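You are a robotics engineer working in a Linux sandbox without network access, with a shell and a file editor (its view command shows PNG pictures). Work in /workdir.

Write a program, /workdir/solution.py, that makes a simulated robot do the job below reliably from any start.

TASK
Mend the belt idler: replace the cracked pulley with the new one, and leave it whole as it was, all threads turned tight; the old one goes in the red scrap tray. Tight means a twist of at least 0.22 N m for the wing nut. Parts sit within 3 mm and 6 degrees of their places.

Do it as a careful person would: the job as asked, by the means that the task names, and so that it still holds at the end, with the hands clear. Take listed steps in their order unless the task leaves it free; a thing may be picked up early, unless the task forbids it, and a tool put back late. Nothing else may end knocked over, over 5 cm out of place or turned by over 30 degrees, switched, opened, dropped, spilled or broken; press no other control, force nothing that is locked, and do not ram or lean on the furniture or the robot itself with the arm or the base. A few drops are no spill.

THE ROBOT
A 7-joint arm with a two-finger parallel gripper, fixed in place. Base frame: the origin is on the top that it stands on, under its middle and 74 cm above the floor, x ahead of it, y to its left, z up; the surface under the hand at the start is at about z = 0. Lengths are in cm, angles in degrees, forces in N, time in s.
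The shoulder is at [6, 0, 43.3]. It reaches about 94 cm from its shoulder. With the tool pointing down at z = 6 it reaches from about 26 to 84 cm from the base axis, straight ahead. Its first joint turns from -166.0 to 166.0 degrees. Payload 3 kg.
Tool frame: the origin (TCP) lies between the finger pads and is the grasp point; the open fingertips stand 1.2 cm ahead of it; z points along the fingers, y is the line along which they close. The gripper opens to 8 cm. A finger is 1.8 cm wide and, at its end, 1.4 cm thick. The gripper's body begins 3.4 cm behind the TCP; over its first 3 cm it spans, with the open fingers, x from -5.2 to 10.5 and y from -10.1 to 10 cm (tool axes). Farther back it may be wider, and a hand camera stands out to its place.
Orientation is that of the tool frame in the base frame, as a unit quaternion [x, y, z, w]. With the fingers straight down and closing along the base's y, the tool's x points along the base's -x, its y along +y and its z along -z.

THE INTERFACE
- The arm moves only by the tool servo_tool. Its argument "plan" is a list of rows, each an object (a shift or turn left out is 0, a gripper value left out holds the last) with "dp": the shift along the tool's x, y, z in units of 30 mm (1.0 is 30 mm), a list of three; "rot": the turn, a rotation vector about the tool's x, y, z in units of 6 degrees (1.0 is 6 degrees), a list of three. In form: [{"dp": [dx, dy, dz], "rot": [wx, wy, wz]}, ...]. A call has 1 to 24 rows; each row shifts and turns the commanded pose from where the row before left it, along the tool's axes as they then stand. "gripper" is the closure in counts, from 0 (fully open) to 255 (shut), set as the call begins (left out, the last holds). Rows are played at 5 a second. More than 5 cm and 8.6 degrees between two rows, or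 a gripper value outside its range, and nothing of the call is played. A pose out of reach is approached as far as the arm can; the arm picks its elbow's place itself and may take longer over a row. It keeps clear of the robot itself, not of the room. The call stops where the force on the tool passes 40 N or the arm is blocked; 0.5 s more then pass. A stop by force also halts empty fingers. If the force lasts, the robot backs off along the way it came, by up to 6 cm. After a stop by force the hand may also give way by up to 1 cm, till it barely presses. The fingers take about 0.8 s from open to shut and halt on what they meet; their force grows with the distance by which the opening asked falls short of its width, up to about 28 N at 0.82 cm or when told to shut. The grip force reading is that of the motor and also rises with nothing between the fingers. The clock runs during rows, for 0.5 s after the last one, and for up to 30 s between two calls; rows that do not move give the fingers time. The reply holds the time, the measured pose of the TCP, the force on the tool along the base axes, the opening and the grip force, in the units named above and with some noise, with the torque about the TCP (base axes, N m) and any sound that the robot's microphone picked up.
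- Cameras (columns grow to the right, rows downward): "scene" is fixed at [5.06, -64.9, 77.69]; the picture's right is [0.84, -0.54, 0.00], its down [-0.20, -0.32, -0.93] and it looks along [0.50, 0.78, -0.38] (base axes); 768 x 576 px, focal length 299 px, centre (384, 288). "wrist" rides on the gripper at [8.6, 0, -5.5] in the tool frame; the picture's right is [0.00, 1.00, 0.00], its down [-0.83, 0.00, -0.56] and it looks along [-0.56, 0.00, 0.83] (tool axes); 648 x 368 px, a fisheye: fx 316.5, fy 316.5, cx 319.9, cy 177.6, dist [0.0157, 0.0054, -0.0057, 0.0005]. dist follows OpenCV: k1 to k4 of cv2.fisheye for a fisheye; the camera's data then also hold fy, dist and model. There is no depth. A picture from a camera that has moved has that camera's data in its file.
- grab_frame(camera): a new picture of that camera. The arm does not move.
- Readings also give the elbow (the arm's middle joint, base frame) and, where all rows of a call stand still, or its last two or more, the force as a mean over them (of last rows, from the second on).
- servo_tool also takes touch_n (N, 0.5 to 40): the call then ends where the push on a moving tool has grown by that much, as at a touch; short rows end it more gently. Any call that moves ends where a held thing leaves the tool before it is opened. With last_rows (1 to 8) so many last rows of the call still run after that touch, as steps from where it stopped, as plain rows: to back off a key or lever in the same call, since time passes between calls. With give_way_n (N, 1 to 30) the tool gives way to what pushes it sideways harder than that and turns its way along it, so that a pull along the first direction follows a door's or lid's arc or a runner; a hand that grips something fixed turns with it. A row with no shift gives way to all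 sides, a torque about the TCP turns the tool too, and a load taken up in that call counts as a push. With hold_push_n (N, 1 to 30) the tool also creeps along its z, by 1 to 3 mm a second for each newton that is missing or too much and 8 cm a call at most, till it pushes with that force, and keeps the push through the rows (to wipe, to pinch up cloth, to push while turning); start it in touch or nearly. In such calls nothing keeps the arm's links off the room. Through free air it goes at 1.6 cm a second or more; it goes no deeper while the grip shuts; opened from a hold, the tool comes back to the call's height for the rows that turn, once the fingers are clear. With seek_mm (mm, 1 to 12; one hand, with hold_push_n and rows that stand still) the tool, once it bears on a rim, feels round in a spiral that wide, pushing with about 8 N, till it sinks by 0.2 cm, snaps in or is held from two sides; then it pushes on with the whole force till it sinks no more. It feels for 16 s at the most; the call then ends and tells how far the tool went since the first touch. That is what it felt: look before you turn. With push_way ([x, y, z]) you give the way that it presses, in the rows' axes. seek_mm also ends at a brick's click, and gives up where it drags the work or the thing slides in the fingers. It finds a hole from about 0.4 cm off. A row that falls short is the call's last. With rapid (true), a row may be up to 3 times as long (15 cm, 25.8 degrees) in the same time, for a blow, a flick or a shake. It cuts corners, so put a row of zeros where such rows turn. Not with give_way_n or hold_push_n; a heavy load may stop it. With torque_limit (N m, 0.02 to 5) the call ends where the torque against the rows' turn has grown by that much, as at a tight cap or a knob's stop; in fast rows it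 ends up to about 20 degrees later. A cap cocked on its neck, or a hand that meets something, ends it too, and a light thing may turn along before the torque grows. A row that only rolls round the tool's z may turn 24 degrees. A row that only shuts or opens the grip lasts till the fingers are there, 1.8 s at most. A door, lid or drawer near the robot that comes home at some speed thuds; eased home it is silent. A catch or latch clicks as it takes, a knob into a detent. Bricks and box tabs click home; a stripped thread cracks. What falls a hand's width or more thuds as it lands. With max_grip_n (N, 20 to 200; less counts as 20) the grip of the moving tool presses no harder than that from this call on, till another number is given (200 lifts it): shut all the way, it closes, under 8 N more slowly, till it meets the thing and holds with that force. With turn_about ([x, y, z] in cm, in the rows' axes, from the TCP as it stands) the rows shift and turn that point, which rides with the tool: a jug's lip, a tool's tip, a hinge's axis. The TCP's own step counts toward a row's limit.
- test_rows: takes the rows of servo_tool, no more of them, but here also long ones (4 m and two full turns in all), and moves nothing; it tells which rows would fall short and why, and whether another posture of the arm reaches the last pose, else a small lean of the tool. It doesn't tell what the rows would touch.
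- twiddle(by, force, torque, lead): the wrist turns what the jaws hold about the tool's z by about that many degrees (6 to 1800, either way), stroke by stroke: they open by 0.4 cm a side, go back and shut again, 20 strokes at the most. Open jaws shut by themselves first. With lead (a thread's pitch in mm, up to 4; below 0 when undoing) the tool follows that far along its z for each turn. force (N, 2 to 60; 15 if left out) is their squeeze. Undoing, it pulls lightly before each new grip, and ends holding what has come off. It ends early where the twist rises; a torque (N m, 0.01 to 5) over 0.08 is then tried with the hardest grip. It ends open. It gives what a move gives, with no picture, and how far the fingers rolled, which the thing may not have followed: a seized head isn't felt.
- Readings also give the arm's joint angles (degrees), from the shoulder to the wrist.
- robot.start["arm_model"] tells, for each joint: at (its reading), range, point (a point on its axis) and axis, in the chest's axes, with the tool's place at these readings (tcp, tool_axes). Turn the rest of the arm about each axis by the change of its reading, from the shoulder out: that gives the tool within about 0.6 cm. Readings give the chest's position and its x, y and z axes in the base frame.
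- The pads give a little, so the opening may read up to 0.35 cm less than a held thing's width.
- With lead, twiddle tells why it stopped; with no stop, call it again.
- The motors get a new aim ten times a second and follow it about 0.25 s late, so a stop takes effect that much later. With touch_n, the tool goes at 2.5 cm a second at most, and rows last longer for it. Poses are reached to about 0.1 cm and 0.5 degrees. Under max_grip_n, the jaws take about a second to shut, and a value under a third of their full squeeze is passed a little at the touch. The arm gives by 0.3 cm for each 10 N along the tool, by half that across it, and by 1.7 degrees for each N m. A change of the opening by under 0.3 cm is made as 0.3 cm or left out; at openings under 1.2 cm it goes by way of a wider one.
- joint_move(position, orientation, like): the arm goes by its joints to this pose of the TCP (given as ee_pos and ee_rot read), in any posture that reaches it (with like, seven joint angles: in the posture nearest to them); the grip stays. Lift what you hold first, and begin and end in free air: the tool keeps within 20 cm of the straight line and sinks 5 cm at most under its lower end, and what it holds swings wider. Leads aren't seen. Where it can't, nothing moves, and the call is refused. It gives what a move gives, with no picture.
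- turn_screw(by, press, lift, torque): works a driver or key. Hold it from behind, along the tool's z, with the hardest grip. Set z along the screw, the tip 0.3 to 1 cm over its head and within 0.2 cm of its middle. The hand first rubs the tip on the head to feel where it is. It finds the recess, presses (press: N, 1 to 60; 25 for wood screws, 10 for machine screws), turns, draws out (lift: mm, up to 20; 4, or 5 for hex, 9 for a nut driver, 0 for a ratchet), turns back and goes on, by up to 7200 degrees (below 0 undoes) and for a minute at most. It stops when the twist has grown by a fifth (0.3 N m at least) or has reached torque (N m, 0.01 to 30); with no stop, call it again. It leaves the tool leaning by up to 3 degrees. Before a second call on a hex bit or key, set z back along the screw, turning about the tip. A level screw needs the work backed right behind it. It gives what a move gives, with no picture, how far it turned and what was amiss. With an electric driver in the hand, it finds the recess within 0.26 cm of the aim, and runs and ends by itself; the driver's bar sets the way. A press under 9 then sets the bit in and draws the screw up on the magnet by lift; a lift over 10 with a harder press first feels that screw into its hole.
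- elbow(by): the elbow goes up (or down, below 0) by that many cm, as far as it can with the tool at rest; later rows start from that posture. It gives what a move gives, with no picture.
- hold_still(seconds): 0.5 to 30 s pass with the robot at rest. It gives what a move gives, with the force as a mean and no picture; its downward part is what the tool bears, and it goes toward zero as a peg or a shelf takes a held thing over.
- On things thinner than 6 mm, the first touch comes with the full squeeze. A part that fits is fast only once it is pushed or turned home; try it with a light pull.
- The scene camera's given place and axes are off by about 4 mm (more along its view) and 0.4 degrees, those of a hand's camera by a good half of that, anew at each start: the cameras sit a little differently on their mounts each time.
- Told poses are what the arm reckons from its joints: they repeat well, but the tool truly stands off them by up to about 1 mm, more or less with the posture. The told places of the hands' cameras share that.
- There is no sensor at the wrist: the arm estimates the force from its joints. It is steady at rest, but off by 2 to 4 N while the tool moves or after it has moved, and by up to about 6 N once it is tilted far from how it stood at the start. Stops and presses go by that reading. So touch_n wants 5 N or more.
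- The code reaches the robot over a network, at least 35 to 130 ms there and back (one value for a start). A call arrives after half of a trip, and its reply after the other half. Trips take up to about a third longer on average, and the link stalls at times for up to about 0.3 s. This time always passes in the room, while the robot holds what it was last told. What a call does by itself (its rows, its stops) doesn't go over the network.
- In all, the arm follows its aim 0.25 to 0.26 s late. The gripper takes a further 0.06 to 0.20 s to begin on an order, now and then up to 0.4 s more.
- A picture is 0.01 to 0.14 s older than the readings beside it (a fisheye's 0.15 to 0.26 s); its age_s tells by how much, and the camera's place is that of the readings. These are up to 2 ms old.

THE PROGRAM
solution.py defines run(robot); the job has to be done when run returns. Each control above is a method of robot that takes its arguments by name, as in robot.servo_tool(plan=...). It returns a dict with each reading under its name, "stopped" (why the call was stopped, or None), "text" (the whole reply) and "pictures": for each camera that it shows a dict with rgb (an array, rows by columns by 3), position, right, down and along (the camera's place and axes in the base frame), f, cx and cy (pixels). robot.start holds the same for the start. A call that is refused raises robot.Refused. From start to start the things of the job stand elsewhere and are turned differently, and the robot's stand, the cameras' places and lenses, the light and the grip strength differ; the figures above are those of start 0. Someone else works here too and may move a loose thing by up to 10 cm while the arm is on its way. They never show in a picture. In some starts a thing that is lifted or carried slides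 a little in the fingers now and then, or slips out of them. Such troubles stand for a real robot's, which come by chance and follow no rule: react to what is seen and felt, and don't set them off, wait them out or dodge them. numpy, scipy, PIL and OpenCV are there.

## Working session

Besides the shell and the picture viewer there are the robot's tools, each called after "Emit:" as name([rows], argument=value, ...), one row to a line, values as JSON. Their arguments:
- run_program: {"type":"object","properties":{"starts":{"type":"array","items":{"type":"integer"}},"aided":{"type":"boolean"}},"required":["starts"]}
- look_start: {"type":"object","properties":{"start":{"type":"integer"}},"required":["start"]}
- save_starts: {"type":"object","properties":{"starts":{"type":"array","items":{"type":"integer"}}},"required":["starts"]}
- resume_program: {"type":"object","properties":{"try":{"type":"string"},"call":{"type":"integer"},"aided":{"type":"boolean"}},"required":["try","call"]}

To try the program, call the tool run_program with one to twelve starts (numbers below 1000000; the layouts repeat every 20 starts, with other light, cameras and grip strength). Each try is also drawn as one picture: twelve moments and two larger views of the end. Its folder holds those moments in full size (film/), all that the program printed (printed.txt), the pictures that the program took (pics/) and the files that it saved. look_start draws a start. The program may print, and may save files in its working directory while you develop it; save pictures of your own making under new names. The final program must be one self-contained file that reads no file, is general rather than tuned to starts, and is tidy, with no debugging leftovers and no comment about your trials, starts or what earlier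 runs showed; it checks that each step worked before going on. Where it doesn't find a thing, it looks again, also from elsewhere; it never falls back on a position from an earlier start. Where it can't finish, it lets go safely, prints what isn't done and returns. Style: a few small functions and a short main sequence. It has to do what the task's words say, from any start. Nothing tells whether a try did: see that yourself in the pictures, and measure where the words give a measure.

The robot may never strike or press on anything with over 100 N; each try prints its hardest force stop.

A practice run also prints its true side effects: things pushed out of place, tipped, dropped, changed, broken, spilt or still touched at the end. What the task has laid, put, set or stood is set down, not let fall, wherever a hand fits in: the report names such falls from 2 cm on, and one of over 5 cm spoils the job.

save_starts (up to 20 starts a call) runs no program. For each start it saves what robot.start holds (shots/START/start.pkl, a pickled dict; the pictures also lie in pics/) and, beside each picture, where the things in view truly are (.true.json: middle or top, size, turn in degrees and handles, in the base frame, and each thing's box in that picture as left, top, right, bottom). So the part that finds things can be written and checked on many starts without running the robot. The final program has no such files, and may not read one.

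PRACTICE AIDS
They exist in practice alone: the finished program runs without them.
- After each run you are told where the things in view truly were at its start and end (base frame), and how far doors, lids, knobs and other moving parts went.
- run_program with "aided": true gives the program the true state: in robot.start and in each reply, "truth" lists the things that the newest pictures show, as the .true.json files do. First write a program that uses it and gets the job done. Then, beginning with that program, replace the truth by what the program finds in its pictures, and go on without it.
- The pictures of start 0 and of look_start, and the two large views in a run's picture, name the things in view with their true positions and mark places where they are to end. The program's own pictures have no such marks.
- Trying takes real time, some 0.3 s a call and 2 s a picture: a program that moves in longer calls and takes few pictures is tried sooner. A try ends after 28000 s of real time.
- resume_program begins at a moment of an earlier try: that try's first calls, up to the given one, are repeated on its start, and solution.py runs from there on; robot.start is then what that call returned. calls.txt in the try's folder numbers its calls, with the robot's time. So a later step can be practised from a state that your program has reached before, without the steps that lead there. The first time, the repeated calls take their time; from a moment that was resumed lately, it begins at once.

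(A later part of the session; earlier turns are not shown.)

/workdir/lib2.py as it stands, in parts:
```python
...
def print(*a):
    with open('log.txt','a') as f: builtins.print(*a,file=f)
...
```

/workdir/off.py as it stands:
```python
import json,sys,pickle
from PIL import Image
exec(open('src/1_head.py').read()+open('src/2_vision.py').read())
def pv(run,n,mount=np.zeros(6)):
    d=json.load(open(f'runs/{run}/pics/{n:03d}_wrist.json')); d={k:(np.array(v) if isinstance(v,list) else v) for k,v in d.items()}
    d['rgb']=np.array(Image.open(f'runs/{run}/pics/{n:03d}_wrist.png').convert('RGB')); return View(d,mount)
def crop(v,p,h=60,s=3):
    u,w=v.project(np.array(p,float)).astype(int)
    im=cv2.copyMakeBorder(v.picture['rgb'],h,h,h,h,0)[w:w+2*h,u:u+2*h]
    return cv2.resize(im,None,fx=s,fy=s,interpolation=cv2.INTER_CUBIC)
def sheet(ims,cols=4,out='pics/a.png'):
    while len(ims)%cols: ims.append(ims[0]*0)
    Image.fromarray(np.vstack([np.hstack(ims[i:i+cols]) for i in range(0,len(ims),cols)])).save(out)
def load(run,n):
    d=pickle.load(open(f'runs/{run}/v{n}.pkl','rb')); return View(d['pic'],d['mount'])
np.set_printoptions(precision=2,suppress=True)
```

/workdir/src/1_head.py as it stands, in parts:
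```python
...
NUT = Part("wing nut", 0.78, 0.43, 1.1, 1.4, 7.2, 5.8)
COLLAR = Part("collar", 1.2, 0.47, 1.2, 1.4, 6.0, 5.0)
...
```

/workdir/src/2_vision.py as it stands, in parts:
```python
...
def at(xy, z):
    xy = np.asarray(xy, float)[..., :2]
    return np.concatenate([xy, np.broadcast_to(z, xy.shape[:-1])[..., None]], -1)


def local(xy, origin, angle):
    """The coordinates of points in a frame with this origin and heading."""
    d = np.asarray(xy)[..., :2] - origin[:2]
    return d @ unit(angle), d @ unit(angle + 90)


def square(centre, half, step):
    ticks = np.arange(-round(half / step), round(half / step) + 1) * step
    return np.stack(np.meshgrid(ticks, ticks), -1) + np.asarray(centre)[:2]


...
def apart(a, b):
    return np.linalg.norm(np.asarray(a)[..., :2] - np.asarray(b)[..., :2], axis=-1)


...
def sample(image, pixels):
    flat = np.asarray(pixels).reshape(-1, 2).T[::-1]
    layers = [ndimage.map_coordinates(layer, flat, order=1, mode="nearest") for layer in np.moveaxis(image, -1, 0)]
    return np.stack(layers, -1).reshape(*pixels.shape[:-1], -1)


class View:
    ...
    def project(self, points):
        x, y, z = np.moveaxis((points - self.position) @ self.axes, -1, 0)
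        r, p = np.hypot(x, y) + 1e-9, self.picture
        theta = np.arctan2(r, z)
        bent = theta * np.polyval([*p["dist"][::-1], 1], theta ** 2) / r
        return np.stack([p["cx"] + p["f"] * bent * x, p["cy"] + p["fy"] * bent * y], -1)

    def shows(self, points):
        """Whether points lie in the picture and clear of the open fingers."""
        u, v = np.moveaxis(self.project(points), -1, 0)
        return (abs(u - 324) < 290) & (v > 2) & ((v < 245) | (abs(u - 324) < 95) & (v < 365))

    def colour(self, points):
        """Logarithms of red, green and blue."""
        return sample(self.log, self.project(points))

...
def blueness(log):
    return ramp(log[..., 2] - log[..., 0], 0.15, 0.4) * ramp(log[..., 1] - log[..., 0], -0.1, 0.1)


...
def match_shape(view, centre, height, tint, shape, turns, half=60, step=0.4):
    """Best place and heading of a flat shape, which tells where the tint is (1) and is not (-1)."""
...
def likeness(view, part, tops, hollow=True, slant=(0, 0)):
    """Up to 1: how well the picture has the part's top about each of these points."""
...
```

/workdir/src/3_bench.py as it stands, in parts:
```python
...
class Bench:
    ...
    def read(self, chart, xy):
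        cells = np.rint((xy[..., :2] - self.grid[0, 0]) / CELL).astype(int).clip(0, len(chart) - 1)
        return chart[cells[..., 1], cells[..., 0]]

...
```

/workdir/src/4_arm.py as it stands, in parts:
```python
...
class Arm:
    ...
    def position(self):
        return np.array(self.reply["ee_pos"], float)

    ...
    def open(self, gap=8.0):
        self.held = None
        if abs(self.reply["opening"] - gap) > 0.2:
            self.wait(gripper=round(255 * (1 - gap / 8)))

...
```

View /workdir/runs/075_start236/film.png

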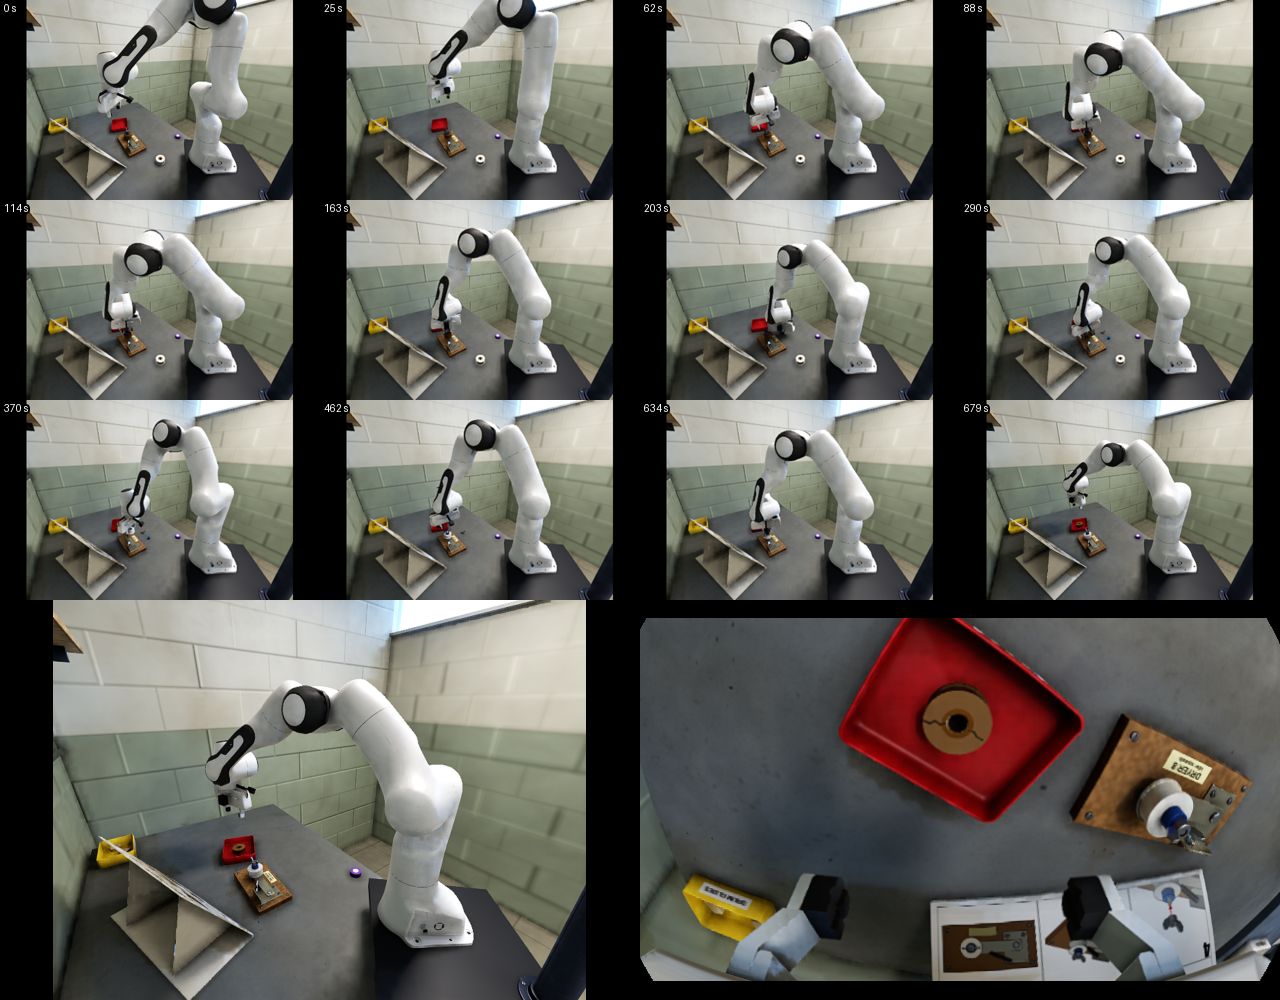

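```bash
cd /workdir && cat > chk.py <<'EOF'
# usage: chk.py run  start:x,y ...   -> crops of the last close look at the stud, with the nut's height
exec(open('off.py').read())
import glob,os
run=sys.argv[1]; ims=[]
for a in sys.argv[2:]:
    s,xy=a.split(':'); stud=np.array([float(t) for t in xy.split(',')])
    r=f'{run}_start{s}'
    ns=sorted(int(os.path.basename(f).split('_')[0]) for f in glob.glob(f'runs/{r}/pics/*_wrist.png'))
    for n in ns[::-1]:
        v=pv(r,n); tcp=v.position
        if apart(v.position,stud)<10 and v.position[2]<20:
            zs=np.arange(6.6,8.6,0.04)
            feet=np.concatenate([at(square(stud,0.3,0.05).reshape(-1,2),z) for z in zs])
            sc=likeness(v,NUT,feet+(0,0,1.1))
            print(s,n,sc.max(),feet[sc.argmax()])
            ims.append(crop(v,[*stud,6.5],90,2)); break
    ims.append(crop(pv(r,ns[-1]),[*stud,6.5],45,4) if pv(r,ns[-1]).shows(np.array([*stud,6.5])) else ims[-1]*0)
sheet(ims,4,'pics/c1.png')
EOF
python3 chk.py 075 230:51.5,21 231:35.7,37.1 236:54.8,-18 232:56.5,16
```

```text
230 473 0.6517638727015095 [51.25 21.15  7.2 ]
231 452 0.6339927413182571 [35.8  36.8   7.36]
236 474 0.6166682224363528 [ 54.95 -18.25   7.  ]
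232 460 0.5627615443789237 [56.65 16.1   7.04]
```

View /workdir/pics/c1.png

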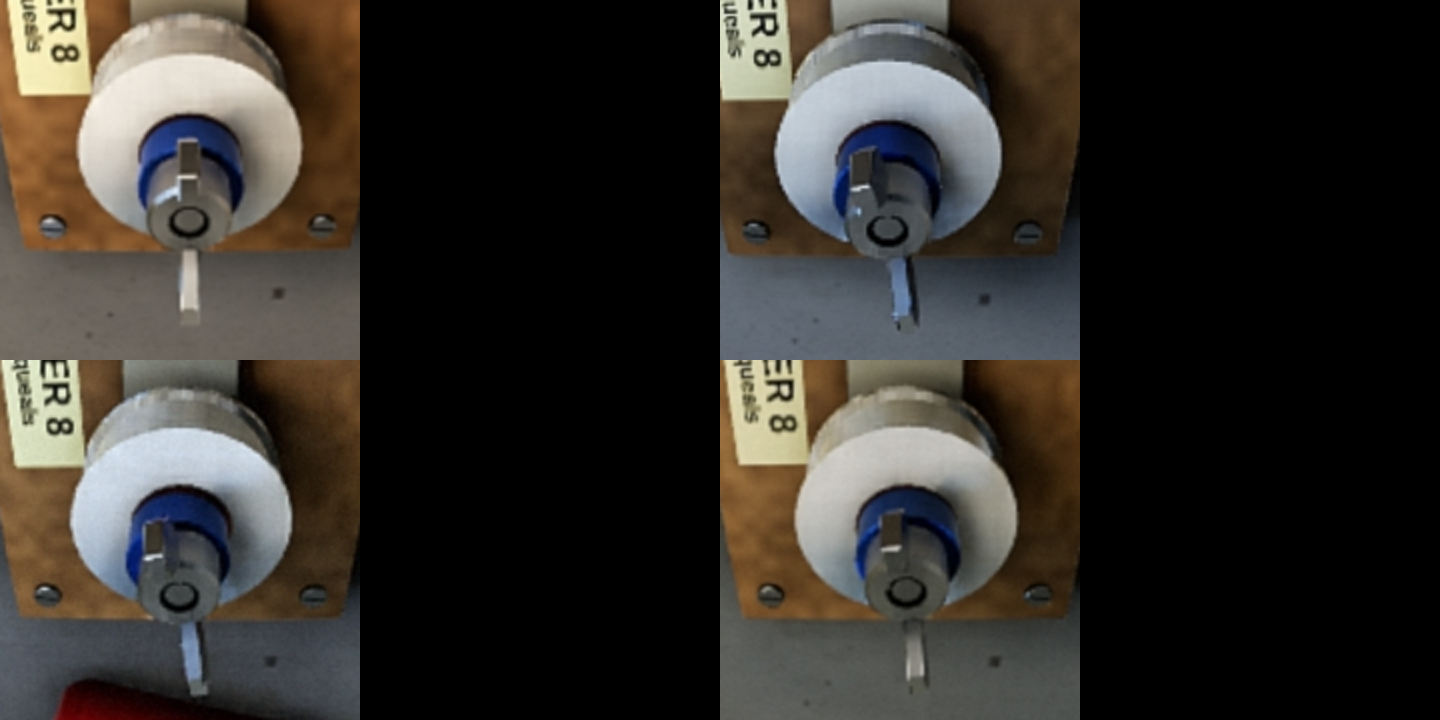

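```bash
cd /workdir && cp -r src src_v6 && cp solution.py clean_v6.py && ls runs/075_start233 && cat mkb.py && cat inject.py && cat dev.py && grep -n -i "askew\|lay_flat\|slip\|drop" runs/074_start903/log.txt | head -60
```

```text
calls.txt
film
film.png
pics
printed.txt
solution.py
exec(open('crop.py').read()); exec(open('src/3_bench.py').read())
import re
def bench_of(run):
    t=open(f'runs/{run}/log.txt').read()
    stud=np.array(eval(re.search(r'= measure_stud -> (.*)',t).group(1)))
    m=re.findall(r'match_shape\(v(\d+),.*,1.[58]0\) -> \(.*,(\d+)\)',t)[-1]; n=int(m[0]); heading=int(m[1])
    mount=pickle.load(open(f'runs/{run}/v{n+11}.pkl','rb'))['mount']
    views=[load(run,n+k).remount(mount) for k in range(1,5)]
    b=Bench(views,stud,heading)
    s,c,h=max((match_shape(v,v.position,3,redness,tray_shape,range(0,180,5)) for v in views),key=lambda f:f[0]); b.note_tray(c,h)
    s,f=max((search(v,NEW,stud,55,0,b.open_ground()) for v in views),key=lambda f:f[0]); b.note(NEW,f)
    b.mount=mount
    return b,views
def show(b,half=40,s=6):
    h=b.heights(); n=len(h)//2; k=int(half/CELL)
    im=cv2.applyColorMap((np.sqrt(h/27)*255).astype(np.uint8),cv2.COLORMAP_TURBO)[n-k:n+k,n-k:n+k,::-1][::-1]
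    return cv2.resize(im,None,fx=s/2,fy=s/2,interpolation=0)
def ortho(v,b,half=40,s=6):
    g=square(b.stud,half,2*CELL/s)[:-1,:-1]
    return sample(v.picture['rgb'].astype(np.float32),v.project(at(g,0))).astype(np.uint8)[::-1]

# ---- development only: let go of parts in mid-carry
_follow=Arm.follow; _rng=[None]; _drops=[0]; _P={NUT:.8,COLLAR:.4,OLD:.2,NEW:.3}; _MAX=3
def _f(s,poses,**o):
    if _rng[0] is None: _rng[0]=np.random.default_rng(int(abs(s.robot.start['pictures']['wrist']['rgb'].astype(int).sum())))
    r=_rng[0]
    if s.held and not o and len(poses)>3 and apart(poses[0],poses[-1])>5 and _drops[0]<_MAX and r.random()<_P[s.held]:
        _drops[0]+=1; k=int(r.integers(1,len(poses)-1)); part=s.held; s.held=None
        _follow(s,poses[:k]); p=s.position; _follow(s,poses[k:k+2],gripper=0)
        _log('!! DROP',part.name,p); raise Slip(part)
    return _follow(s,poses,**o)
Arm.follow=_f


# ---- development only
import time as _time, traceback as _tb, pickle as _pk
_depth=[0]; _R=[None]; _n=[0]; _calls=[0]
def _log(*a):
    with open('log.txt','a') as f: print(' '*_depth[0]+' '.join(str(x) for x in a),file=f)
def _s(x):
    if isinstance(x,Part): return x.name
    if isinstance(x,np.ndarray): return str(x.round(2).tolist()) if x.size<8 else 'arr'
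    if isinstance(x,(float,np.floating)): return '%.2f'%x
    if isinstance(x,(tuple,list)): return '('+','.join(filter(None,(_s(y) for y in x[:6 if len(x)<9 else 1])))+')'
    if isinstance(x,(int,str,bool,np.bool_,type(None))): return str(x)
    if isinstance(x,View): return 'v%d'%x.picture['n']
    return ''
def _wrap(name,enter=True,owner=None):
    f=getattr(owner,name) if owner else globals()[name]
    def g(*a,**k):
        head=name+_s(a)
        if enter: _log('>',head,'#%d'%_calls[0]); _depth[0]+=1
        try: r=f(*a,**k)
        except Exception as e:
            _log('!!',name,type(e).__name__,e); raise
        finally:
            if enter: _depth[0]-=1
        if not enter or r is not None: _log('=',head if not enter else name,'->',_s(r))
        return r
    if owner: setattr(owner,name,g)
    else: globals()[name]=g
for _x in 'survey measure_stud find_tray find take_off pick_up set_down put_on_stud unscrew screw_on draw_tight stand_up lay_flat'.split(): _wrap(_x)
for _x in 'search match_shape spot_on_stud wings upturned search_upturned search_fallen search_askew best_pose'.split(): _wrap(_x,False)
class _Proxy:
    def __init__(s,r): s.r=r; s.start=r.start; s.Refused=r.Refused
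    def __getattr__(s,name):
        def f(**k):
            _calls[0]+=1; r=getattr(s.r,name)(**k)
            if name=='grab_frame':
                _n[0]+=1
                for p in r['pictures'].values(): p['n']=_n[0]; _pk.dump(dict(pic=p,truth=r.get('truth'),mount=_A[0].mount),open('v%d.pkl'%_n[0],'wb'))
            elif name!='test_rows' and (r['stopped'] or 'heard' in r['text'] or 'out of reach' in r['text'] or k.get('gripper')==255 or name in('elbow','joint_move') or (name=='servo_tool' and len(k['plan'])==1 and abs(k['plan'][0].get('rot',[0,0,0])[2]-2.5/6)<.01)):
                _log('.',name[:5],{a:b for a,b in k.items() if a not in('plan','push_way','orientation','like','position')},'t',r['time_s'],r['ee_pos'],'F',r['contact_force'],'T',r['torque'][2],'op',r['opening'],'j3',r['joint angles'][2],(r['joint angles'] if name=='joint_move' else ''),[l[:60] for l in r['text'].split('\n') if l.startswith(('heard','stopped','out of','the tool went'))])
            return r
        return f
_A=[None]; _init=Arm.__init__
def _i(s,r): _A[0]=s; _init(s,r)
Arm.__init__=_i
_run=run
def run(robot):
    _run(_Proxy(robot)); _log('END',_A[0].reply['time_s'],_A[0].mount.round(2))
51: !! DROP wing nut [24.8  48.18 10.97]
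52: !! set_down Slip the wing nut slipped out of the fingers
108: !! DROP collar [21.56 51.31 10.9 ]
109: !! set_down Slip the collar slipped out of the fingers
115: > lay_flat(collar,v20,[23.98, 54.21, 1.8],14) #193
117:  = search_askew(v20,collar,[23.98, 54.21, 1.8],14) -> (0.69,[22.48, 54.21, 1.2],0,90)
120: = lay_flat -> False
125: > lay_flat(collar,v21,[21.6, 51.33],14) #217
127:  = search_askew(v21,collar,[21.6, 51.33],14) -> (0.68,[25.8, 57.63, 1.2],70,90)
131: = lay_flat -> False
134: = search_askew(v22,collar,[23.98, 54.21, 1.8],20) -> (0.88,[24.48, 56.31, 1.2],90,90)
141: > lay_flat(collar,v23,[24.48, 56.31, 1.2],3) #239
143:  = search_askew(v23,collar,[24.48, 56.31, 1.2],3) -> (0.58,[23.48, 54.41, 1.2],70,90)
144: = lay_flat -> False
147: = search_askew(v24,collar,[23.98, 54.21, 1.8],20) -> (0.88,[24.48, 56.31, 1.2],90,90)
151: = search_askew(v25,collar,[23.98, 54.21, 1.8],20) -> (0.86,[24.48, 56.21, 1.2],90,90)
155: = search_askew(v26,collar,[23.98, 54.21, 1.8],20) -> (0.86,[23.88, 57.21, 1.2],70,90)
159: = search_askew(v27,collar,[23.98, 54.21, 1.8],20) -> (0.86,[23.88, 57.01, 1.2],70,90)
163: = search_askew(v28,collar,[23.98, 54.21, 1.8],20) -> (0.31,[29.34, 43.45, -0.74],-43.20,66.39)
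167: = search_askew(v29,collar,[23.98, 54.21, 1.8],20) -> (0.25,[10.39, 73.5, 2.09],102.31,34.41)
171: = search_askew(v30,collar,[23.98, 54.21, 1.8],20) -> (0.84,[25.78, 56.61, 1.2],100,90)
175: = search_askew(v31,collar,[23.98, 54.21, 1.8],20) -> (0.86,[25.58, 56.51, 1.2],100,90)
179: = search_askew(v32,collar,[23.98, 54.21, 1.8],20) -> (0.21,[32.45, 39.49, 7.47],-111.98,82.77)
183: = search_askew(v33,collar,[23.98, 54.21, 1.8],20) -> (0.18,[40.38, 68.21, 1.2],0,90)
187: = search_askew(v34,collar,[23.98, 54.21, 1.8],20) -> (0.25,[17.61, 54.33, 2.06],-27.56,28.15)
195: > lay_flat(collar,v35,[25.8, 57.63, 0.1],14) #285
197:  = search_askew(v35,collar,[25.8, 57.63, 0.1],14) -> (0.68,[23.4, 54.73, 1.2],110,90)
201: = lay_flat -> False
206: > lay_flat(collar,v36,[21.6, 51.33],14) #307
208:  = search_askew(v36,collar,[21.6, 51.33],14) -> (0.77,[37.7, 59.7, -0.95],137.37,41.02)
211: = lay_flat -> False
215: = search_askew(v37,collar,[25.8, 57.63, 0.1],20) -> (0.81,[35.4, 59.13, 1.2],70,90)
221: > lay_flat(collar,v38,[35.4, 59.13, 1.2],3) #338
223:  = search_askew(v38,collar,[35.4, 59.13, 1.2],3) -> (0.63,[35.3, 59.13, 1.2],70,90)
224: = lay_flat -> False
227: = search_askew(v39,collar,[25.8, 57.63, 0.1],20) -> (0.84,[35.5, 59.23, 1.2],70,90)
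231: = search_askew(v40,collar,[25.8, 57.63, 0.1],20) -> (0.83,[35.4, 59.13, 1.2],70,90)
235: = search_askew(v41,collar,[25.8, 57.63, 0.1],20) -> (0.28,[36.0, 56.53, 1.2],40,90)
239: = search_askew(v42,collar,[25.8, 57.63, 0.1],20) -> (0.88,[35.2, 59.43, 1.2],150,90)
243: = search_askew(v43,collar,[25.8, 57.63, 0.1],20) -> (0.87,[35.0, 59.43, 1.2],150,90)
247: = search_askew(v44,collar,[25.8, 57.63, 0.1],20) -> (0.36,[11.79, 70.84, 8.0],-70.99,54.14)
251: = search_askew(v45,collar,[25.8, 57.63, 0.1],20) -> (0.27,[28.82, 43.31, 1.58],122.60,85.19)
255: = search_askew(v46,collar,[25.8, 57.63, 0.1],20) -> (0.66,[34.8, 58.73, 1.2],40,90)
259: = search_askew(v47,collar,[25.8, 57.63, 0.1],20) -> (0.53,[34.37, 38.35, 6.83],107.87,29.16)
263: = search_askew(v48,collar,[25.8, 57.63, 0.1],20) -> (0.18,[41.1, 68.63, 1.2],0,90)
267: = search_askew(v49,collar,[25.8, 57.63, 0.1],20) -> (0.29,[11.9, 44.53, 1.2],40,90)
```

```bash
cd /workdir && sed -n 108,146p runs/074_start903/log.txt | cut -c1-220; sed -n 190,226p runs/074_start903/log.txt | cut -c1-220; cat > t_edge.py <<'EOF'
exec(open('off.py').read())
ims=[]
for n,c,half in ((20,(23.98,54.21),14),(21,(21.6,51.33),14),(23,(24.48,56.31),3),(35,(25.8,57.63),14),(36,(21.6,51.33),14),(38,(35.4,59.13),3)):
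    v=load('074_start903',n)
    for fl in (0,1.8):
        r=match_shape(v,np.array(c),fl+1.2,blueness,edge_shape,range(0,180,10),half,0.1); print(n,fl,r)
    ims.append(crop(v,[*r[1],3],60,3))
sheet(ims,3,'pics/c2.png')
EOF
python3 t_edge.py
```

```text
 !! DROP collar [21.56 51.31 10.9 ]
 !! set_down Slip the collar slipped out of the fingers
> find(collar) #186
 = best_pose(collar,([23.98, 54.21, 1.8]),5.00,((0,0,0.00))) -> [23.98, 54.21, 3.2, 225.0, -15.0]
 = search(v20,collar,[23.98, 54.21, 1.8],14,0) -> (0.29,[23.23, 55.07, 0.0])
 = search(v20,collar,[23.98, 54.21, 1.8],14,1.80) -> (0.37,[24.39, 55.64, 1.8])
 = search(v20,collar,[21.6, 51.33],2.70,5.90) -> (0.14,[19.41, 49.51, 5.9])
 > lay_flat(collar,v20,[23.98, 54.21, 1.8],14) #193
  = match_shape(v20,[23.98, 54.21, 1.8],1.20) -> (0.69,[22.48, 54.21],0)
  = search_askew(v20,collar,[23.98, 54.21, 1.8],14) -> (0.69,[22.48, 54.21, 1.2],0,90)
  = best_pose(collar,([22.48, 54.21, 1.8]),5.00,((0,0,-30.00))) -> [22.48, 54.21, 3.2, 255.0, -15.0]
  . servo {'gripper': 255} t 324.1 [22.73, 54.57, 3.3] F [3.5, 8.3, -1.2] T 0.19 op 0.0 j3 1.3  []
 = lay_flat -> False
 = spot_on_stud(v21,collar) -> None
 = search(v21,collar,[21.6, 51.33],14,0) -> (0.31,[25.71, 57.01, 0.0])
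 = search(v21,collar,[21.6, 51.33],14,1.80) -> (0.27,[24.65, 55.81, 1.8])
 = search(v21,collar,[21.6, 51.33],2.70,5.90) -> (0.19,[22.22, 52.84, 5.9])
 > lay_flat(collar,v21,[21.6, 51.33],14) #217
  = match_shape(v21,[21.6, 51.33],1.20) -> (0.68,[25.8, 57.63],70)
  = search_askew(v21,collar,[21.6, 51.33],14) -> (0.68,[25.8, 57.63, 1.2],70,90)
  = best_pose(collar,([25.8, 57.63, 0.1]),5.00,((70,0,-30.00))) -> [25.8, 57.63, 1.5, 250.0, 0.0]
  . servo {'touch_n': 7} t 356.1 [25.72, 57.57, 3.07] F [0.1, -0.3, -0.6] T 0.09 op 4.95 j3 3.6  ['stopped in row 19: the force on the tool changed by as much ']
  . servo {'touch_n': 7} t 357.2 [25.74, 57.62, 3.06] F [0.1, -0.8, -0.6] T 0.19 op 4.95 j3 3.8  ['stopped in row 2: the force on the tool changed by as much a']
 = lay_flat -> False
 . joint {} t 365.0 [18.43, 54.9, 33.33] F [0.2, 0.1, -1.9] T 0.19 op 4.95 j3 -20.3 [103.1, 12.9, -20.3, 118.5, -24.0, 57.0, -63.9] []
 = match_shape(v22,[23.98, 54.21, 1.8],1.20) -> (0.88,[24.48, 56.31],90)
 = search_askew(v22,collar,[23.98, 54.21, 1.8],20) -> (0.88,[24.48, 56.31, 1.2],90,90)
 = search(v22,collar,[23.47, 53.0, 41.68],45,0) -> (0.39,[15.32, 28.42, 0.0])
 = best_pose(collar,([24.48, 56.31, 1.2]),5.00,((0,0,0.00))) -> [24.48, 56.31, 2.6, 240.0, -15.0]
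 . joint {} t 371.9 [24.5, 56.26, 33.0] F [-0.7, 0.1, -1.0] T 0.02 op 4.95 j3 0.3 [70.7, 21.7, 0.3, 101.8, 2.8, 71.1, -170.1] []
 = search(v23,collar,[24.48, 56.31, 1.2],3,0) -> (0.44,[23.75, 55.5, 0.0])
 = search(v23,collar,[24.48, 56.31, 1.2],3,1.80) -> (0.47,[24.45, 56.4, 1.8])
 = search(v23,collar,[21.6, 51.33],2.70,5.90) -> (0.18,[19.08, 50.69, 5.9])
 > lay_flat(collar,v23,[24.48, 56.31, 1.2],3) #239
  = match_shape(v23,[24.48, 56.31, 1.2],1.20) -> (0.58,[23.48, 54.41],70)
  = search_askew(v23,collar,[24.48, 56.31, 1.2],3) -> (0.58,[23.48, 54.41, 1.2],70,90)
 = lay_flat -> False
 . joint {} t 392.1 [19.54, 49.52, 33.33] F [0.2, -0.7, -1.8] T -0.07 op 7.96 j3 18.6 [55.9, -3.6, 18.6, 144.6, -36.1, 21.3, -115.3] []
 = match_shape(v24,[23.98, 54.21, 1.8],1.20) -> (0.88,[24.48, 56.31],90)
> find(collar) #278
 = best_pose(collar,([25.8, 57.63, 0.1]),5.00,((0,0,0.00))) -> [25.8, 57.63, 1.5, 225.0, 0.0]
 . joint {} t 455.1 [25.82, 57.66, 33.01] F [1.1, -0.9, -1.2] T -0.01 op 7.96 j3 4.5 [66.8, 16.8, 4.5, 111.7, -1.5, 51.7, -153.1] []
 = search(v35,collar,[25.8, 57.63, 0.1],14,0) -> (0.33,[23.42, 55.66, 0.0])
 = search(v35,collar,[25.8, 57.63, 0.1],14,1.80) -> (0.38,[24.49, 56.52, 1.8])
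 > lay_flat(collar,v35,[25.8, 57.63, 0.1],14) #285
  = match_shape(v35,[25.8, 57.63, 0.1],1.20) -> (0.68,[23.4, 54.73],110)
  = search_askew(v35,collar,[25.8, 57.63, 0.1],14) -> (0.68,[23.4, 54.73, 1.2],110,90)
  = best_pose(collar,([23.4, 54.73, 1.8]),5.00,((110,0,-30.00))) -> [23.4, 54.73, 3.2, 60.0, 15.0]
  . servo {'touch_n': 7} t 487.1 [23.43, 54.68, 3.23] F [-0.4, -0.2, 0.4] T 0.17 op 4.95 j3 -25.7  ['stopped in row 23: the force on the tool changed by as much ']
  . servo {'gripper': 255} t 492.2 [23.41, 54.7, 3.22] F [0.0, -0.2, -1.0] T 0.11 op 0.0 j3 -25.7  []
 = lay_flat -> False
 = spot_on_stud(v36,collar) -> None
 = search(v36,collar,[21.6, 51.33],14,0) -> (0.37,[35.6, 58.75, 0.0])
 = search(v36,collar,[21.6, 51.33],14,1.80) -> (0.37,[33.47, 57.4, 1.8])
 = search(v36,collar,[21.6, 51.33],2.70,5.90) -> (0.12,[21.6, 50.33, 5.9])
 > lay_flat(collar,v36,[21.6, 51.33],14) #307
  = match_shape(v36,[21.6, 51.33],1.20) -> (0.69,[34.7, 58.83],150)
  = search_askew(v36,collar,[21.6, 51.33],14) -> (0.77,[37.7, 59.7, -0.95],137.37,41.02)
  = best_pose(collar,([37.7, 59.7, 0.0]),5.00,((137.37,0,-13.67))) -> [37.7, 59.7, 1.4, 60.0, 0.0]
  . servo {'gripper': 255} t 523.1 [37.65, 59.68, 1.66] F [-0.3, 0.9, 2.9] T 0.05 op 0.31 j3 -24.5  []
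 = lay_flat -> False
 . elbow {'by': 20} t 529.1 [37.6, 59.57, 12.52] F [-0.4, -0.1, -1.1] T 0.03 op 4.99 j3 -14.2  ['out of reach, approached as far as the arm can: row 1']
 . joint {} t 533.4 [18.97, 54.74, 33.36] F [0.9, 1.0, -1.2] T 0.22 op 4.99 j3 -20.9 [103.1, 13.1, -20.9, 118.1, -23.9, 57.4, -64.3] []
 = match_shape(v37,[25.8, 57.63, 0.1],1.20) -> (0.81,[35.4, 59.13],70)
 = search_askew(v37,collar,[25.8, 57.63, 0.1],20) -> (0.81,[35.4, 59.13, 1.2],70,90)
 = search(v37,collar,[24.03, 52.88, 41.72],45,0) -> (0.38,[15.28, 28.51, 0.0])
 = best_pose(collar,([35.4, 59.13, 1.2]),5.00,((0,0,0.00))) -> [35.4, 59.13, 2.6, 165.0, 0.0]
 . joint {} t 539.0 [35.36, 59.14, 32.98] F [-0.8, -0.5, -0.7] T -0.02 op 4.99 j3 2.8 [61.2, 25.2, 2.8, 98.9, -1.5, 56.2, -100.5] []
 = search(v38,collar,[35.4, 59.13, 1.2],3,0) -> (0.15,[35.5, 60.09, 0.0])
 = search(v38,collar,[35.4, 59.13, 1.2],3,1.80) -> (0.13,[36.77, 59.62, 1.8])
 > lay_flat(collar,v38,[35.4, 59.13, 1.2],3) #338
  = match_shape(v38,[35.4, 59.13, 1.2],1.20) -> (0.63,[35.3, 59.13],70)
  = search_askew(v38,collar,[35.4, 59.13, 1.2],3) -> (0.63,[35.3, 59.13, 1.2],70,90)
 = lay_flat -> False
 . joint {} t 559.2 [20.04, 49.36, 33.41] F [-0.1, -0.1, -1.1] T -0.1 op 8.0 j3 18.2 [55.7, -3.7, 18.2, 144.8, -36.1, 21.1, -115.1] []
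 = match_shape(v39,[25.8, 57.63, 0.1],1.20) -> (0.84,[35.5, 59.23],70)
20 0 (np.float32(0.68876046), array([22.48, 54.21]), 0)
20 1.8 (np.float32(0.7869233), array([24.18, 55.11]), 110)
21 0 (np.float32(0.6802058), array([25.8 , 57.63]), 70)
21 1.8 (np.float32(0.7489257), array([24.7 , 56.43]), 70)
23 0 (np.float32(0.5771114), array([23.48, 54.41]), 70)
23 1.8 (np.float32(0.7353615), array([24.28, 55.51]), 100)
35 0 (np.float32(0.6794426), array([23.4 , 54.73]), 110)
35 1.8 (np.float32(0.798462), array([24.3 , 55.73]), 100)
36 0 (np.float32(0.69190997), array([34.7 , 58.83]), 150)
36 1.8 (np.float32(0.60306305), array([32.8 , 57.53]), 150)
38 0 (np.float32(0.6320372), array([35.3 , 59.13]), 70)
38 1.8 (np.float32(0.5235335), array([35.8 , 59.03]), 90)
```

View /workdir/pics/c2.png

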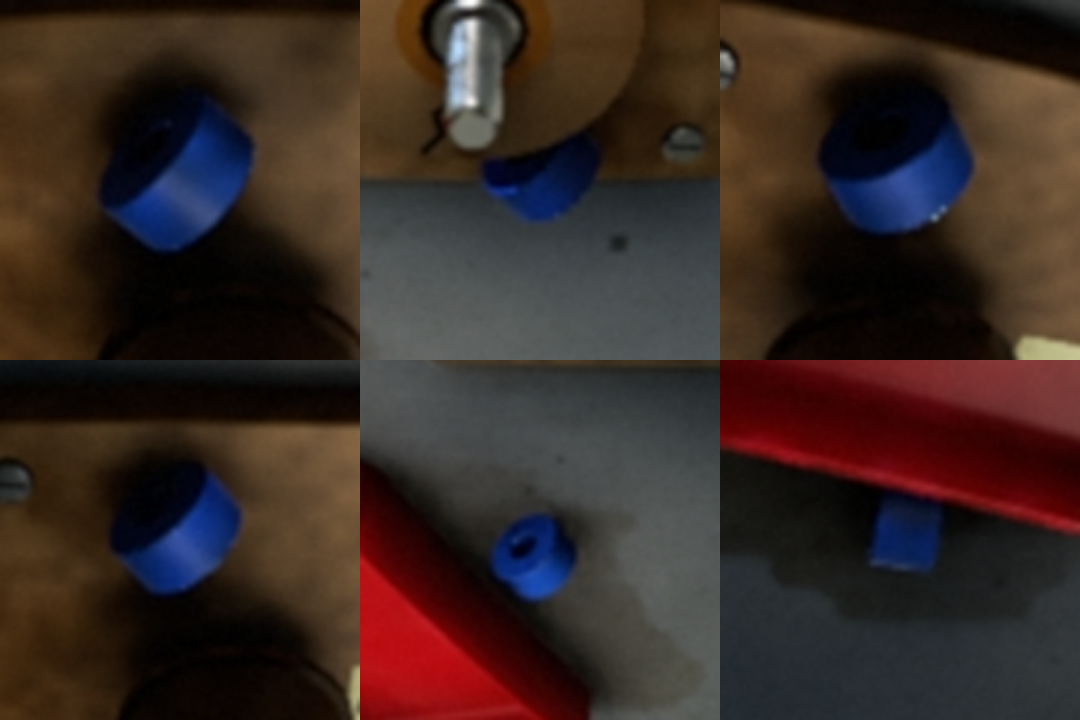

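```bash
cd /workdir && grep -H "= search_askew(v[0-9]*,collar.*,\(3\|14\)) ->" runs/0[5-7]*/log.txt | cut -c1-170 | head -70
```

```text
runs/052_start140/log.txt:  = search_askew(v30,collar,[62.11, 22.8, 1.8],14) -> (0.86,[56.91, 21.85, 5.4],-39.60,2.45)
runs/052_start140/log.txt:  = search_askew(v35,collar,[51.16, 22.39, 1.8],14) -> (0.91,[58.33, 22.56, 6.16],-85.45,12.16)
runs/052_start140/log.txt:  = search_askew(v36,collar,[59.02, 23.67, 1.8],14) -> (0.93,[58.5, 22.63, 5.2],-144.93,9.00)
runs/052_start163/log.txt:  = search_askew(v34,collar,[23.4, 47.22, 1.8],14) -> (0.20,[22.34, 41.25, 3.31],135.56,62.92)
runs/052_start163/log.txt:  = search_askew(v35,collar,[21.68, 51.33],14) -> (0.27,[35.18, 53.23, 1.2],50,90)
runs/074_start903/log.txt:  = search_askew(v20,collar,[23.98, 54.21, 1.8],14) -> (0.69,[22.48, 54.21, 1.2],0,90)
runs/074_start903/log.txt:  = search_askew(v21,collar,[21.6, 51.33],14) -> (0.68,[25.8, 57.63, 1.2],70,90)
runs/074_start903/log.txt:  = search_askew(v23,collar,[24.48, 56.31, 1.2],3) -> (0.58,[23.48, 54.41, 1.2],70,90)
runs/074_start903/log.txt:  = search_askew(v35,collar,[25.8, 57.63, 0.1],14) -> (0.68,[23.4, 54.73, 1.2],110,90)
runs/074_start903/log.txt:  = search_askew(v36,collar,[21.6, 51.33],14) -> (0.77,[37.7, 59.7, -0.95],137.37,41.02)
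runs/074_start903/log.txt:  = search_askew(v38,collar,[35.4, 59.13, 1.2],3) -> (0.63,[35.3, 59.13, 1.2],70,90)
runs/074_start905/log.txt:  = search_askew(v18,collar,[60.17, 20.28, 0.0],14) -> (0.69,[66.77, 20.58, 1.2],0,90)
runs/074_start918/log.txt:  = search_askew(v23,collar,[59.21, 21.17, 1.8],14) -> (0.29,[54.74, 13.38, -0.42],162.16,23.82)
runs/074_start918/log.txt:  = search_askew(v24,collar,[56.51, 26.02],14) -> (0.30,[55.77, 12.58, -0.89],-113.37,22.58)
runs/074_start918/log.txt:  = search_askew(v40,collar,[59.21, 21.17, 1.8],14) -> (0.28,[55.41, 12.47, 1.2],120,90)
runs/074_start918/log.txt:  = search_askew(v41,collar,[56.51, 26.02],14) -> (0.31,[55.81, 12.53, -1.02],-112.14,21.10)
```

```bash
cd /workdir && grep -H "= search_askew(v[0-9]*,collar.*,\(3\|14\)) ->" runs/0[0-4]*/log.txt | cut -c1-170 | head -70; cat > t_edge2.py <<'EOF'
exec(open('off.py').read())
import re,glob
def match_shape2(view, centre, height, tint, shape, turns, half=60, step=0.4):
    grid, patch = square(centre, half, step), square((0, 0), 50 * step, step)
    seen = view.shows(at(grid, height))
    image = ((2 * tint(view.colour(at(grid, height))) - 1) * seen).astype(np.float32)
    best = (-1, None, None)
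    for angle in turns:
        kernel = shape(patch, angle).astype(np.float32)
        kernel /= 2 * np.where(kernel > 0, kernel[kernel > 0].sum(), -kernel[kernel < 0].sum())
        scores = cv2.filter2D(image, -1, kernel, borderType=cv2.BORDER_CONSTANT)
        peak = np.unravel_index(scores.argmax(), scores.shape)
        best = max(best, (scores[peak], grid[peak], angle), key=lambda found: found[0])
    return best
def on_edge(view, centre, half, floor):
    sight = at(centre, floor + COLLAR.radius) - view.position
    rises = np.linspace(-COLLAR.radius, COLLAR.radius, 25)[:, None, None]
    def shape(patch, angle):
        x, y = local(patch + rises[..., None] * sight[:2] / sight[2], np.zeros(2), angle)
        inside = np.any((abs(x) < COLLAR.height / 2) & (np.hypot(y, rises) < COLLAR.radius), axis=0)
        return 2 * inside - 1 * ndimage.binary_dilation(inside, iterations=5)
    return match_shape2(view, centre, floor + COLLAR.radius, blueness, shape, range(0, 180, 10), half, 0.1)
ims=[]
for f in sorted(glob.glob('runs/0*/log.txt')):
    for m in re.finditer(r'= search_askew\(v(\d+),collar,(\[.*?\]),(3|14)\) -> (.*)',open(f).read()):
        run=f.split('/')[1]
        try: v=load(run,int(m[1]))
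        except Exception as e: print(run,e); continue
        c=np.array(eval(m[2])); out=[]
        for fl in (0,1.8):
            r=on_edge(v,c,int(m[3]),fl); r=on_edge(v,r[1],1,fl); out.append('%.2f %s %d'%r)
        print(len(ims),run,m[1],m[4],'|',out)
        ims.append(crop(v,[*r[1],3],50,2))
sheet(ims,6,'pics/c2.png')
EOF
python3 t_edge2.py
```

```text
0 052_start140 30 (0.86,[56.91, 21.85, 5.4],-39.60,2.45) | ['0.23 [50.31 18.1 ] 80', '0.26 [51.91 20.7 ] 120']
1 052_start140 35 (0.91,[58.33, 22.56, 6.16],-85.45,12.16) | ['0.43 [57.96 24.59] 80', '0.40 [58.16 23.99] 80']
2 052_start140 36 (0.93,[58.5, 22.63, 5.2],-144.93,9.00) | ['0.42 [60.62 23.77] 0', '0.41 [59.92 22.87] 140']
3 052_start163 34 (0.20,[22.34, 41.25, 3.31],135.56,62.92) | ['0.02 [14.7  33.42] 130', '0.02 [12.7  32.42] 140']
4 052_start163 35 (0.27,[35.18, 53.23, 1.2],50,90) | ['0.04 [36.08 53.93] 130', '0.06 [34.18 53.23] 130']
5 074_start903 20 (0.69,[22.48, 54.21, 1.2],0,90) | ['0.39 [22.88 54.21] 80', '0.39 [24.08 55.21] 90']
6 074_start903 21 (0.68,[25.8, 57.63, 1.2],70,90) | ['0.31 [25.9  57.83] 0', '0.28 [25.2  57.03] 60']
7 074_start903 23 (0.58,[23.48, 54.41, 1.2],70,90) | ['0.30 [23.78 54.71] 20', '0.33 [24.28 55.81] 10']
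8 074_start903 35 (0.68,[23.4, 54.73, 1.2],110,90) | ['0.38 [23.2  54.83] 90', '0.37 [24.2  55.83] 100']
9 074_start903 36 (0.77,[37.7, 59.7, -0.95],137.37,41.02) | ['0.27 [35.3  59.13] 160', '0.28 [33.1  57.43] 90']
10 074_start903 38 (0.63,[35.3, 59.13, 1.2],70,90) | ['0.38 [34.4  59.33] 80', '0.40 [35.3  59.13] 70']
11 074_start905 18 (0.69,[66.77, 20.58, 1.2],0,90) | ['0.42 [66.77 20.38] 0', '0.43 [66.97 20.38] 0']
12 074_start918 23 (0.29,[54.74, 13.38, -0.42],162.16,23.82) | ['0.02 [52.31  8.27] 130', '0.02 [47.11  6.47] 130']
13 074_start918 24 (0.30,[55.77, 12.58, -0.89],-113.37,22.58) | ['0.07 [68.01 17.12] 110', '0.06 [66.71 18.02] 90']
14 074_start918 40 (0.28,[55.41, 12.47, 1.2],120,90) | ['0.07 [56.01 11.67] 20', '0.07 [55.91 13.17] 20']
15 074_start918 41 (0.31,[55.81, 12.53, -1.02],-112.14,21.10) | ['0.07 [67.91 17.12] 130', '0.07 [66.01 17.92] 130']
```

View /workdir/pics/c2.png

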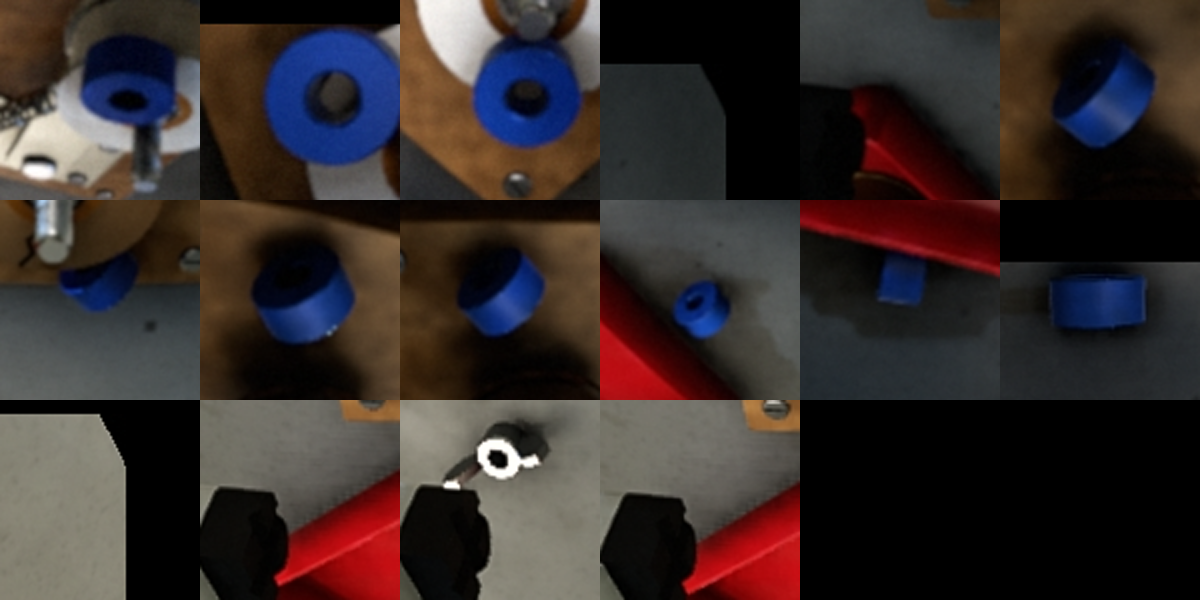

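```bash
cd /workdir && cat > t_edge3.py <<'EOF'
exec(open('off.py').read())
ims=[]
for run,n,c,fl in (('074_start905',18,(66.77,20.38),0),('074_start903',20,(24.08,55.2),1.8),('074_start903',23,(24.28,55.8),1.8),('074_start903',35,(24.2,55.8),1.8),('074_start903',36,(35.3,59.1),0)):
    v=load(run,n); g=at(square(c,5,0.1),fl+1.2)
    a=sample(v.picture['rgb'].astype(np.float32),v.project(g)).astype(np.uint8)
    b=np.repeat((255*blueness(v.colour(g))).astype(np.uint8)[...,None],3,2)
    ims+= [cv2.resize(x[::-1],None,fx=2.5,fy=2.5) for x in (a,b)]
    print(v.colour(g)[50,50],v.colour(g)[5,5],v.colour(g)[50,30])
sheet(ims,4,'pics/c2.png')
EOF
python3 t_edge3.py
```

```text
[3.46 4.02 4.78] [4.6  4.59 4.6 ] [3.69 3.79 3.89]
[4.08 4.36 4.91] [4.61 4.32 3.97] [3.5  3.01 2.58]
[3.67 4.08 4.76] [3.35 2.75 2.37] [3.86 3.49 2.93]
[4.13 4.46 5.1 ] [4.58 4.27 3.87] [3.77 3.31 2.67]
[2.84 3.82 4.85] [4.34 4.38 4.47] [3.88 3.85 3.8 ]
```

View /workdir/pics/c2.png

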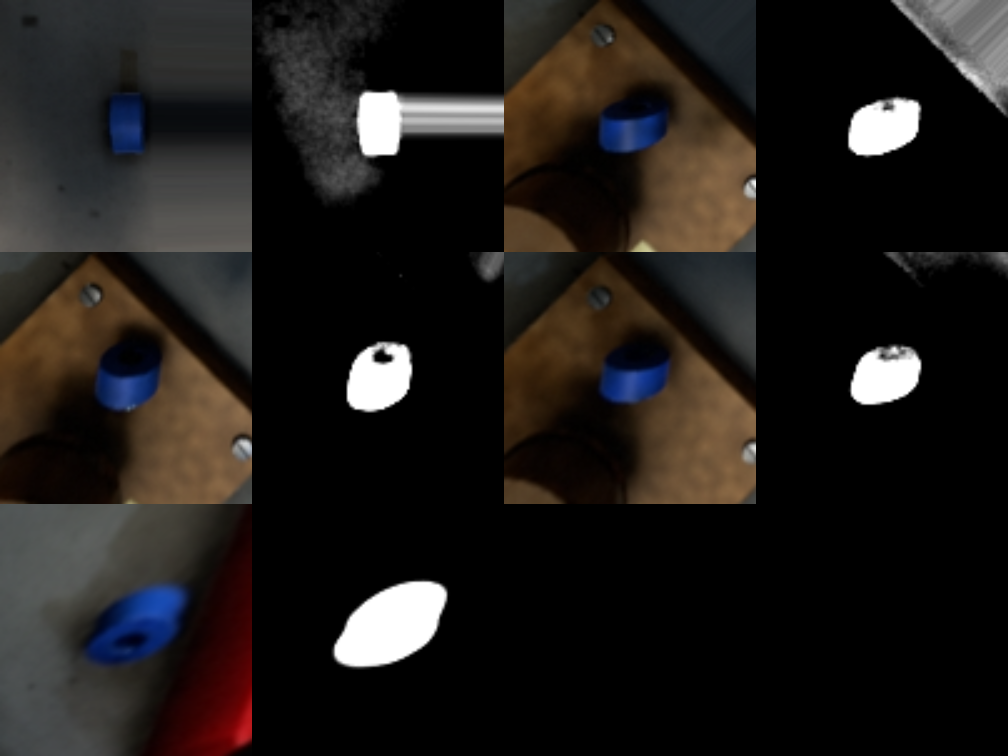

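```bash
cd /workdir && sed -i 's/r=on_edge(v,c,int(m\[3\]),fl); r=on_edge(v,r\[1\],1,fl)/r=on_edge(v,c,int(m[3])+3,fl); r=on_edge(v,r[1],4,fl)/' t_edge2.py && python3 t_edge2.py
```

```text
0 052_start140 30 (0.86,[56.91, 21.85, 5.4],-39.60,2.45) | ['0.44 [50.11 17.7 ] 100', '0.49 [53.21 21.2 ] 100']
1 052_start140 35 (0.91,[58.33, 22.56, 6.16],-85.45,12.16) | ['0.52 [56.66 23.49] 20', '0.52 [56.96 23.19] 20']
2 052_start140 36 (0.93,[58.5, 22.63, 5.2],-144.93,9.00) | ['0.50 [59.52 24.67] 110', '0.50 [59.02 24.07] 110']
3 052_start163 34 (0.20,[22.34, 41.25, 3.31],135.56,62.92) | ['0.11 [ 7.7  33.62] 50', '0.22 [ 5.9  56.82] 30']
4 052_start163 35 (0.27,[35.18, 53.23, 1.2],50,90) | ['0.68 [33.58 35.03] 100', '0.61 [31.68 36.13] 90']
5 074_start903 20 (0.69,[22.48, 54.21, 1.2],0,90) | ['0.70 [23.08 54.31] 80', '0.88 [24.18 55.21] 90']
6 074_start903 21 (0.68,[25.8, 57.63, 1.2],70,90) | ['0.60 [25.8  57.73] 90', '0.61 [24.7  56.33] 90']
7 074_start903 23 (0.58,[23.48, 54.41, 1.2],70,90) | ['0.69 [23.58 54.61] 70', '0.85 [24.28 55.81] 90']
8 074_start903 35 (0.68,[23.4, 54.73, 1.2],110,90) | ['0.77 [23.4  55.03] 80', '0.86 [24.3  55.93] 90']
9 074_start903 36 (0.77,[37.7, 59.7, -0.95],137.37,41.02) | ['0.76 [35.8  59.33] 20', '0.92 [33.7  57.83] 70']
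10 074_start903 38 (0.63,[35.3, 59.13, 1.2],70,90) | ['0.58 [35.   59.23] 60', '0.50 [36.   58.93] 70']
11 074_start905 18 (0.69,[66.77, 20.58, 1.2],0,90) | ['0.63 [66.77 20.58] 0', '0.72 [66.97 20.48] 0']
12 074_start918 23 (0.29,[54.74, 13.38, -0.42],162.16,23.82) | ['0.11 [42.71  7.47] 60', '0.22 [42.31 30.17] 30']
13 074_start918 24 (0.30,[55.77, 12.58, -0.89],-113.37,22.58) | ['0.23 [68.31 17.42] 90', '0.23 [66.41 18.22] 90']
14 074_start918 40 (0.28,[55.41, 12.47, 1.2],120,90) | ['0.24 [55.91 12.07] 30', '0.24 [55.91 13.27] 30']
15 074_start918 41 (0.31,[55.81, 12.53, -1.02],-112.14,21.10) | ['0.24 [68.11 17.52] 90', '0.24 [66.21 18.32] 90']
```

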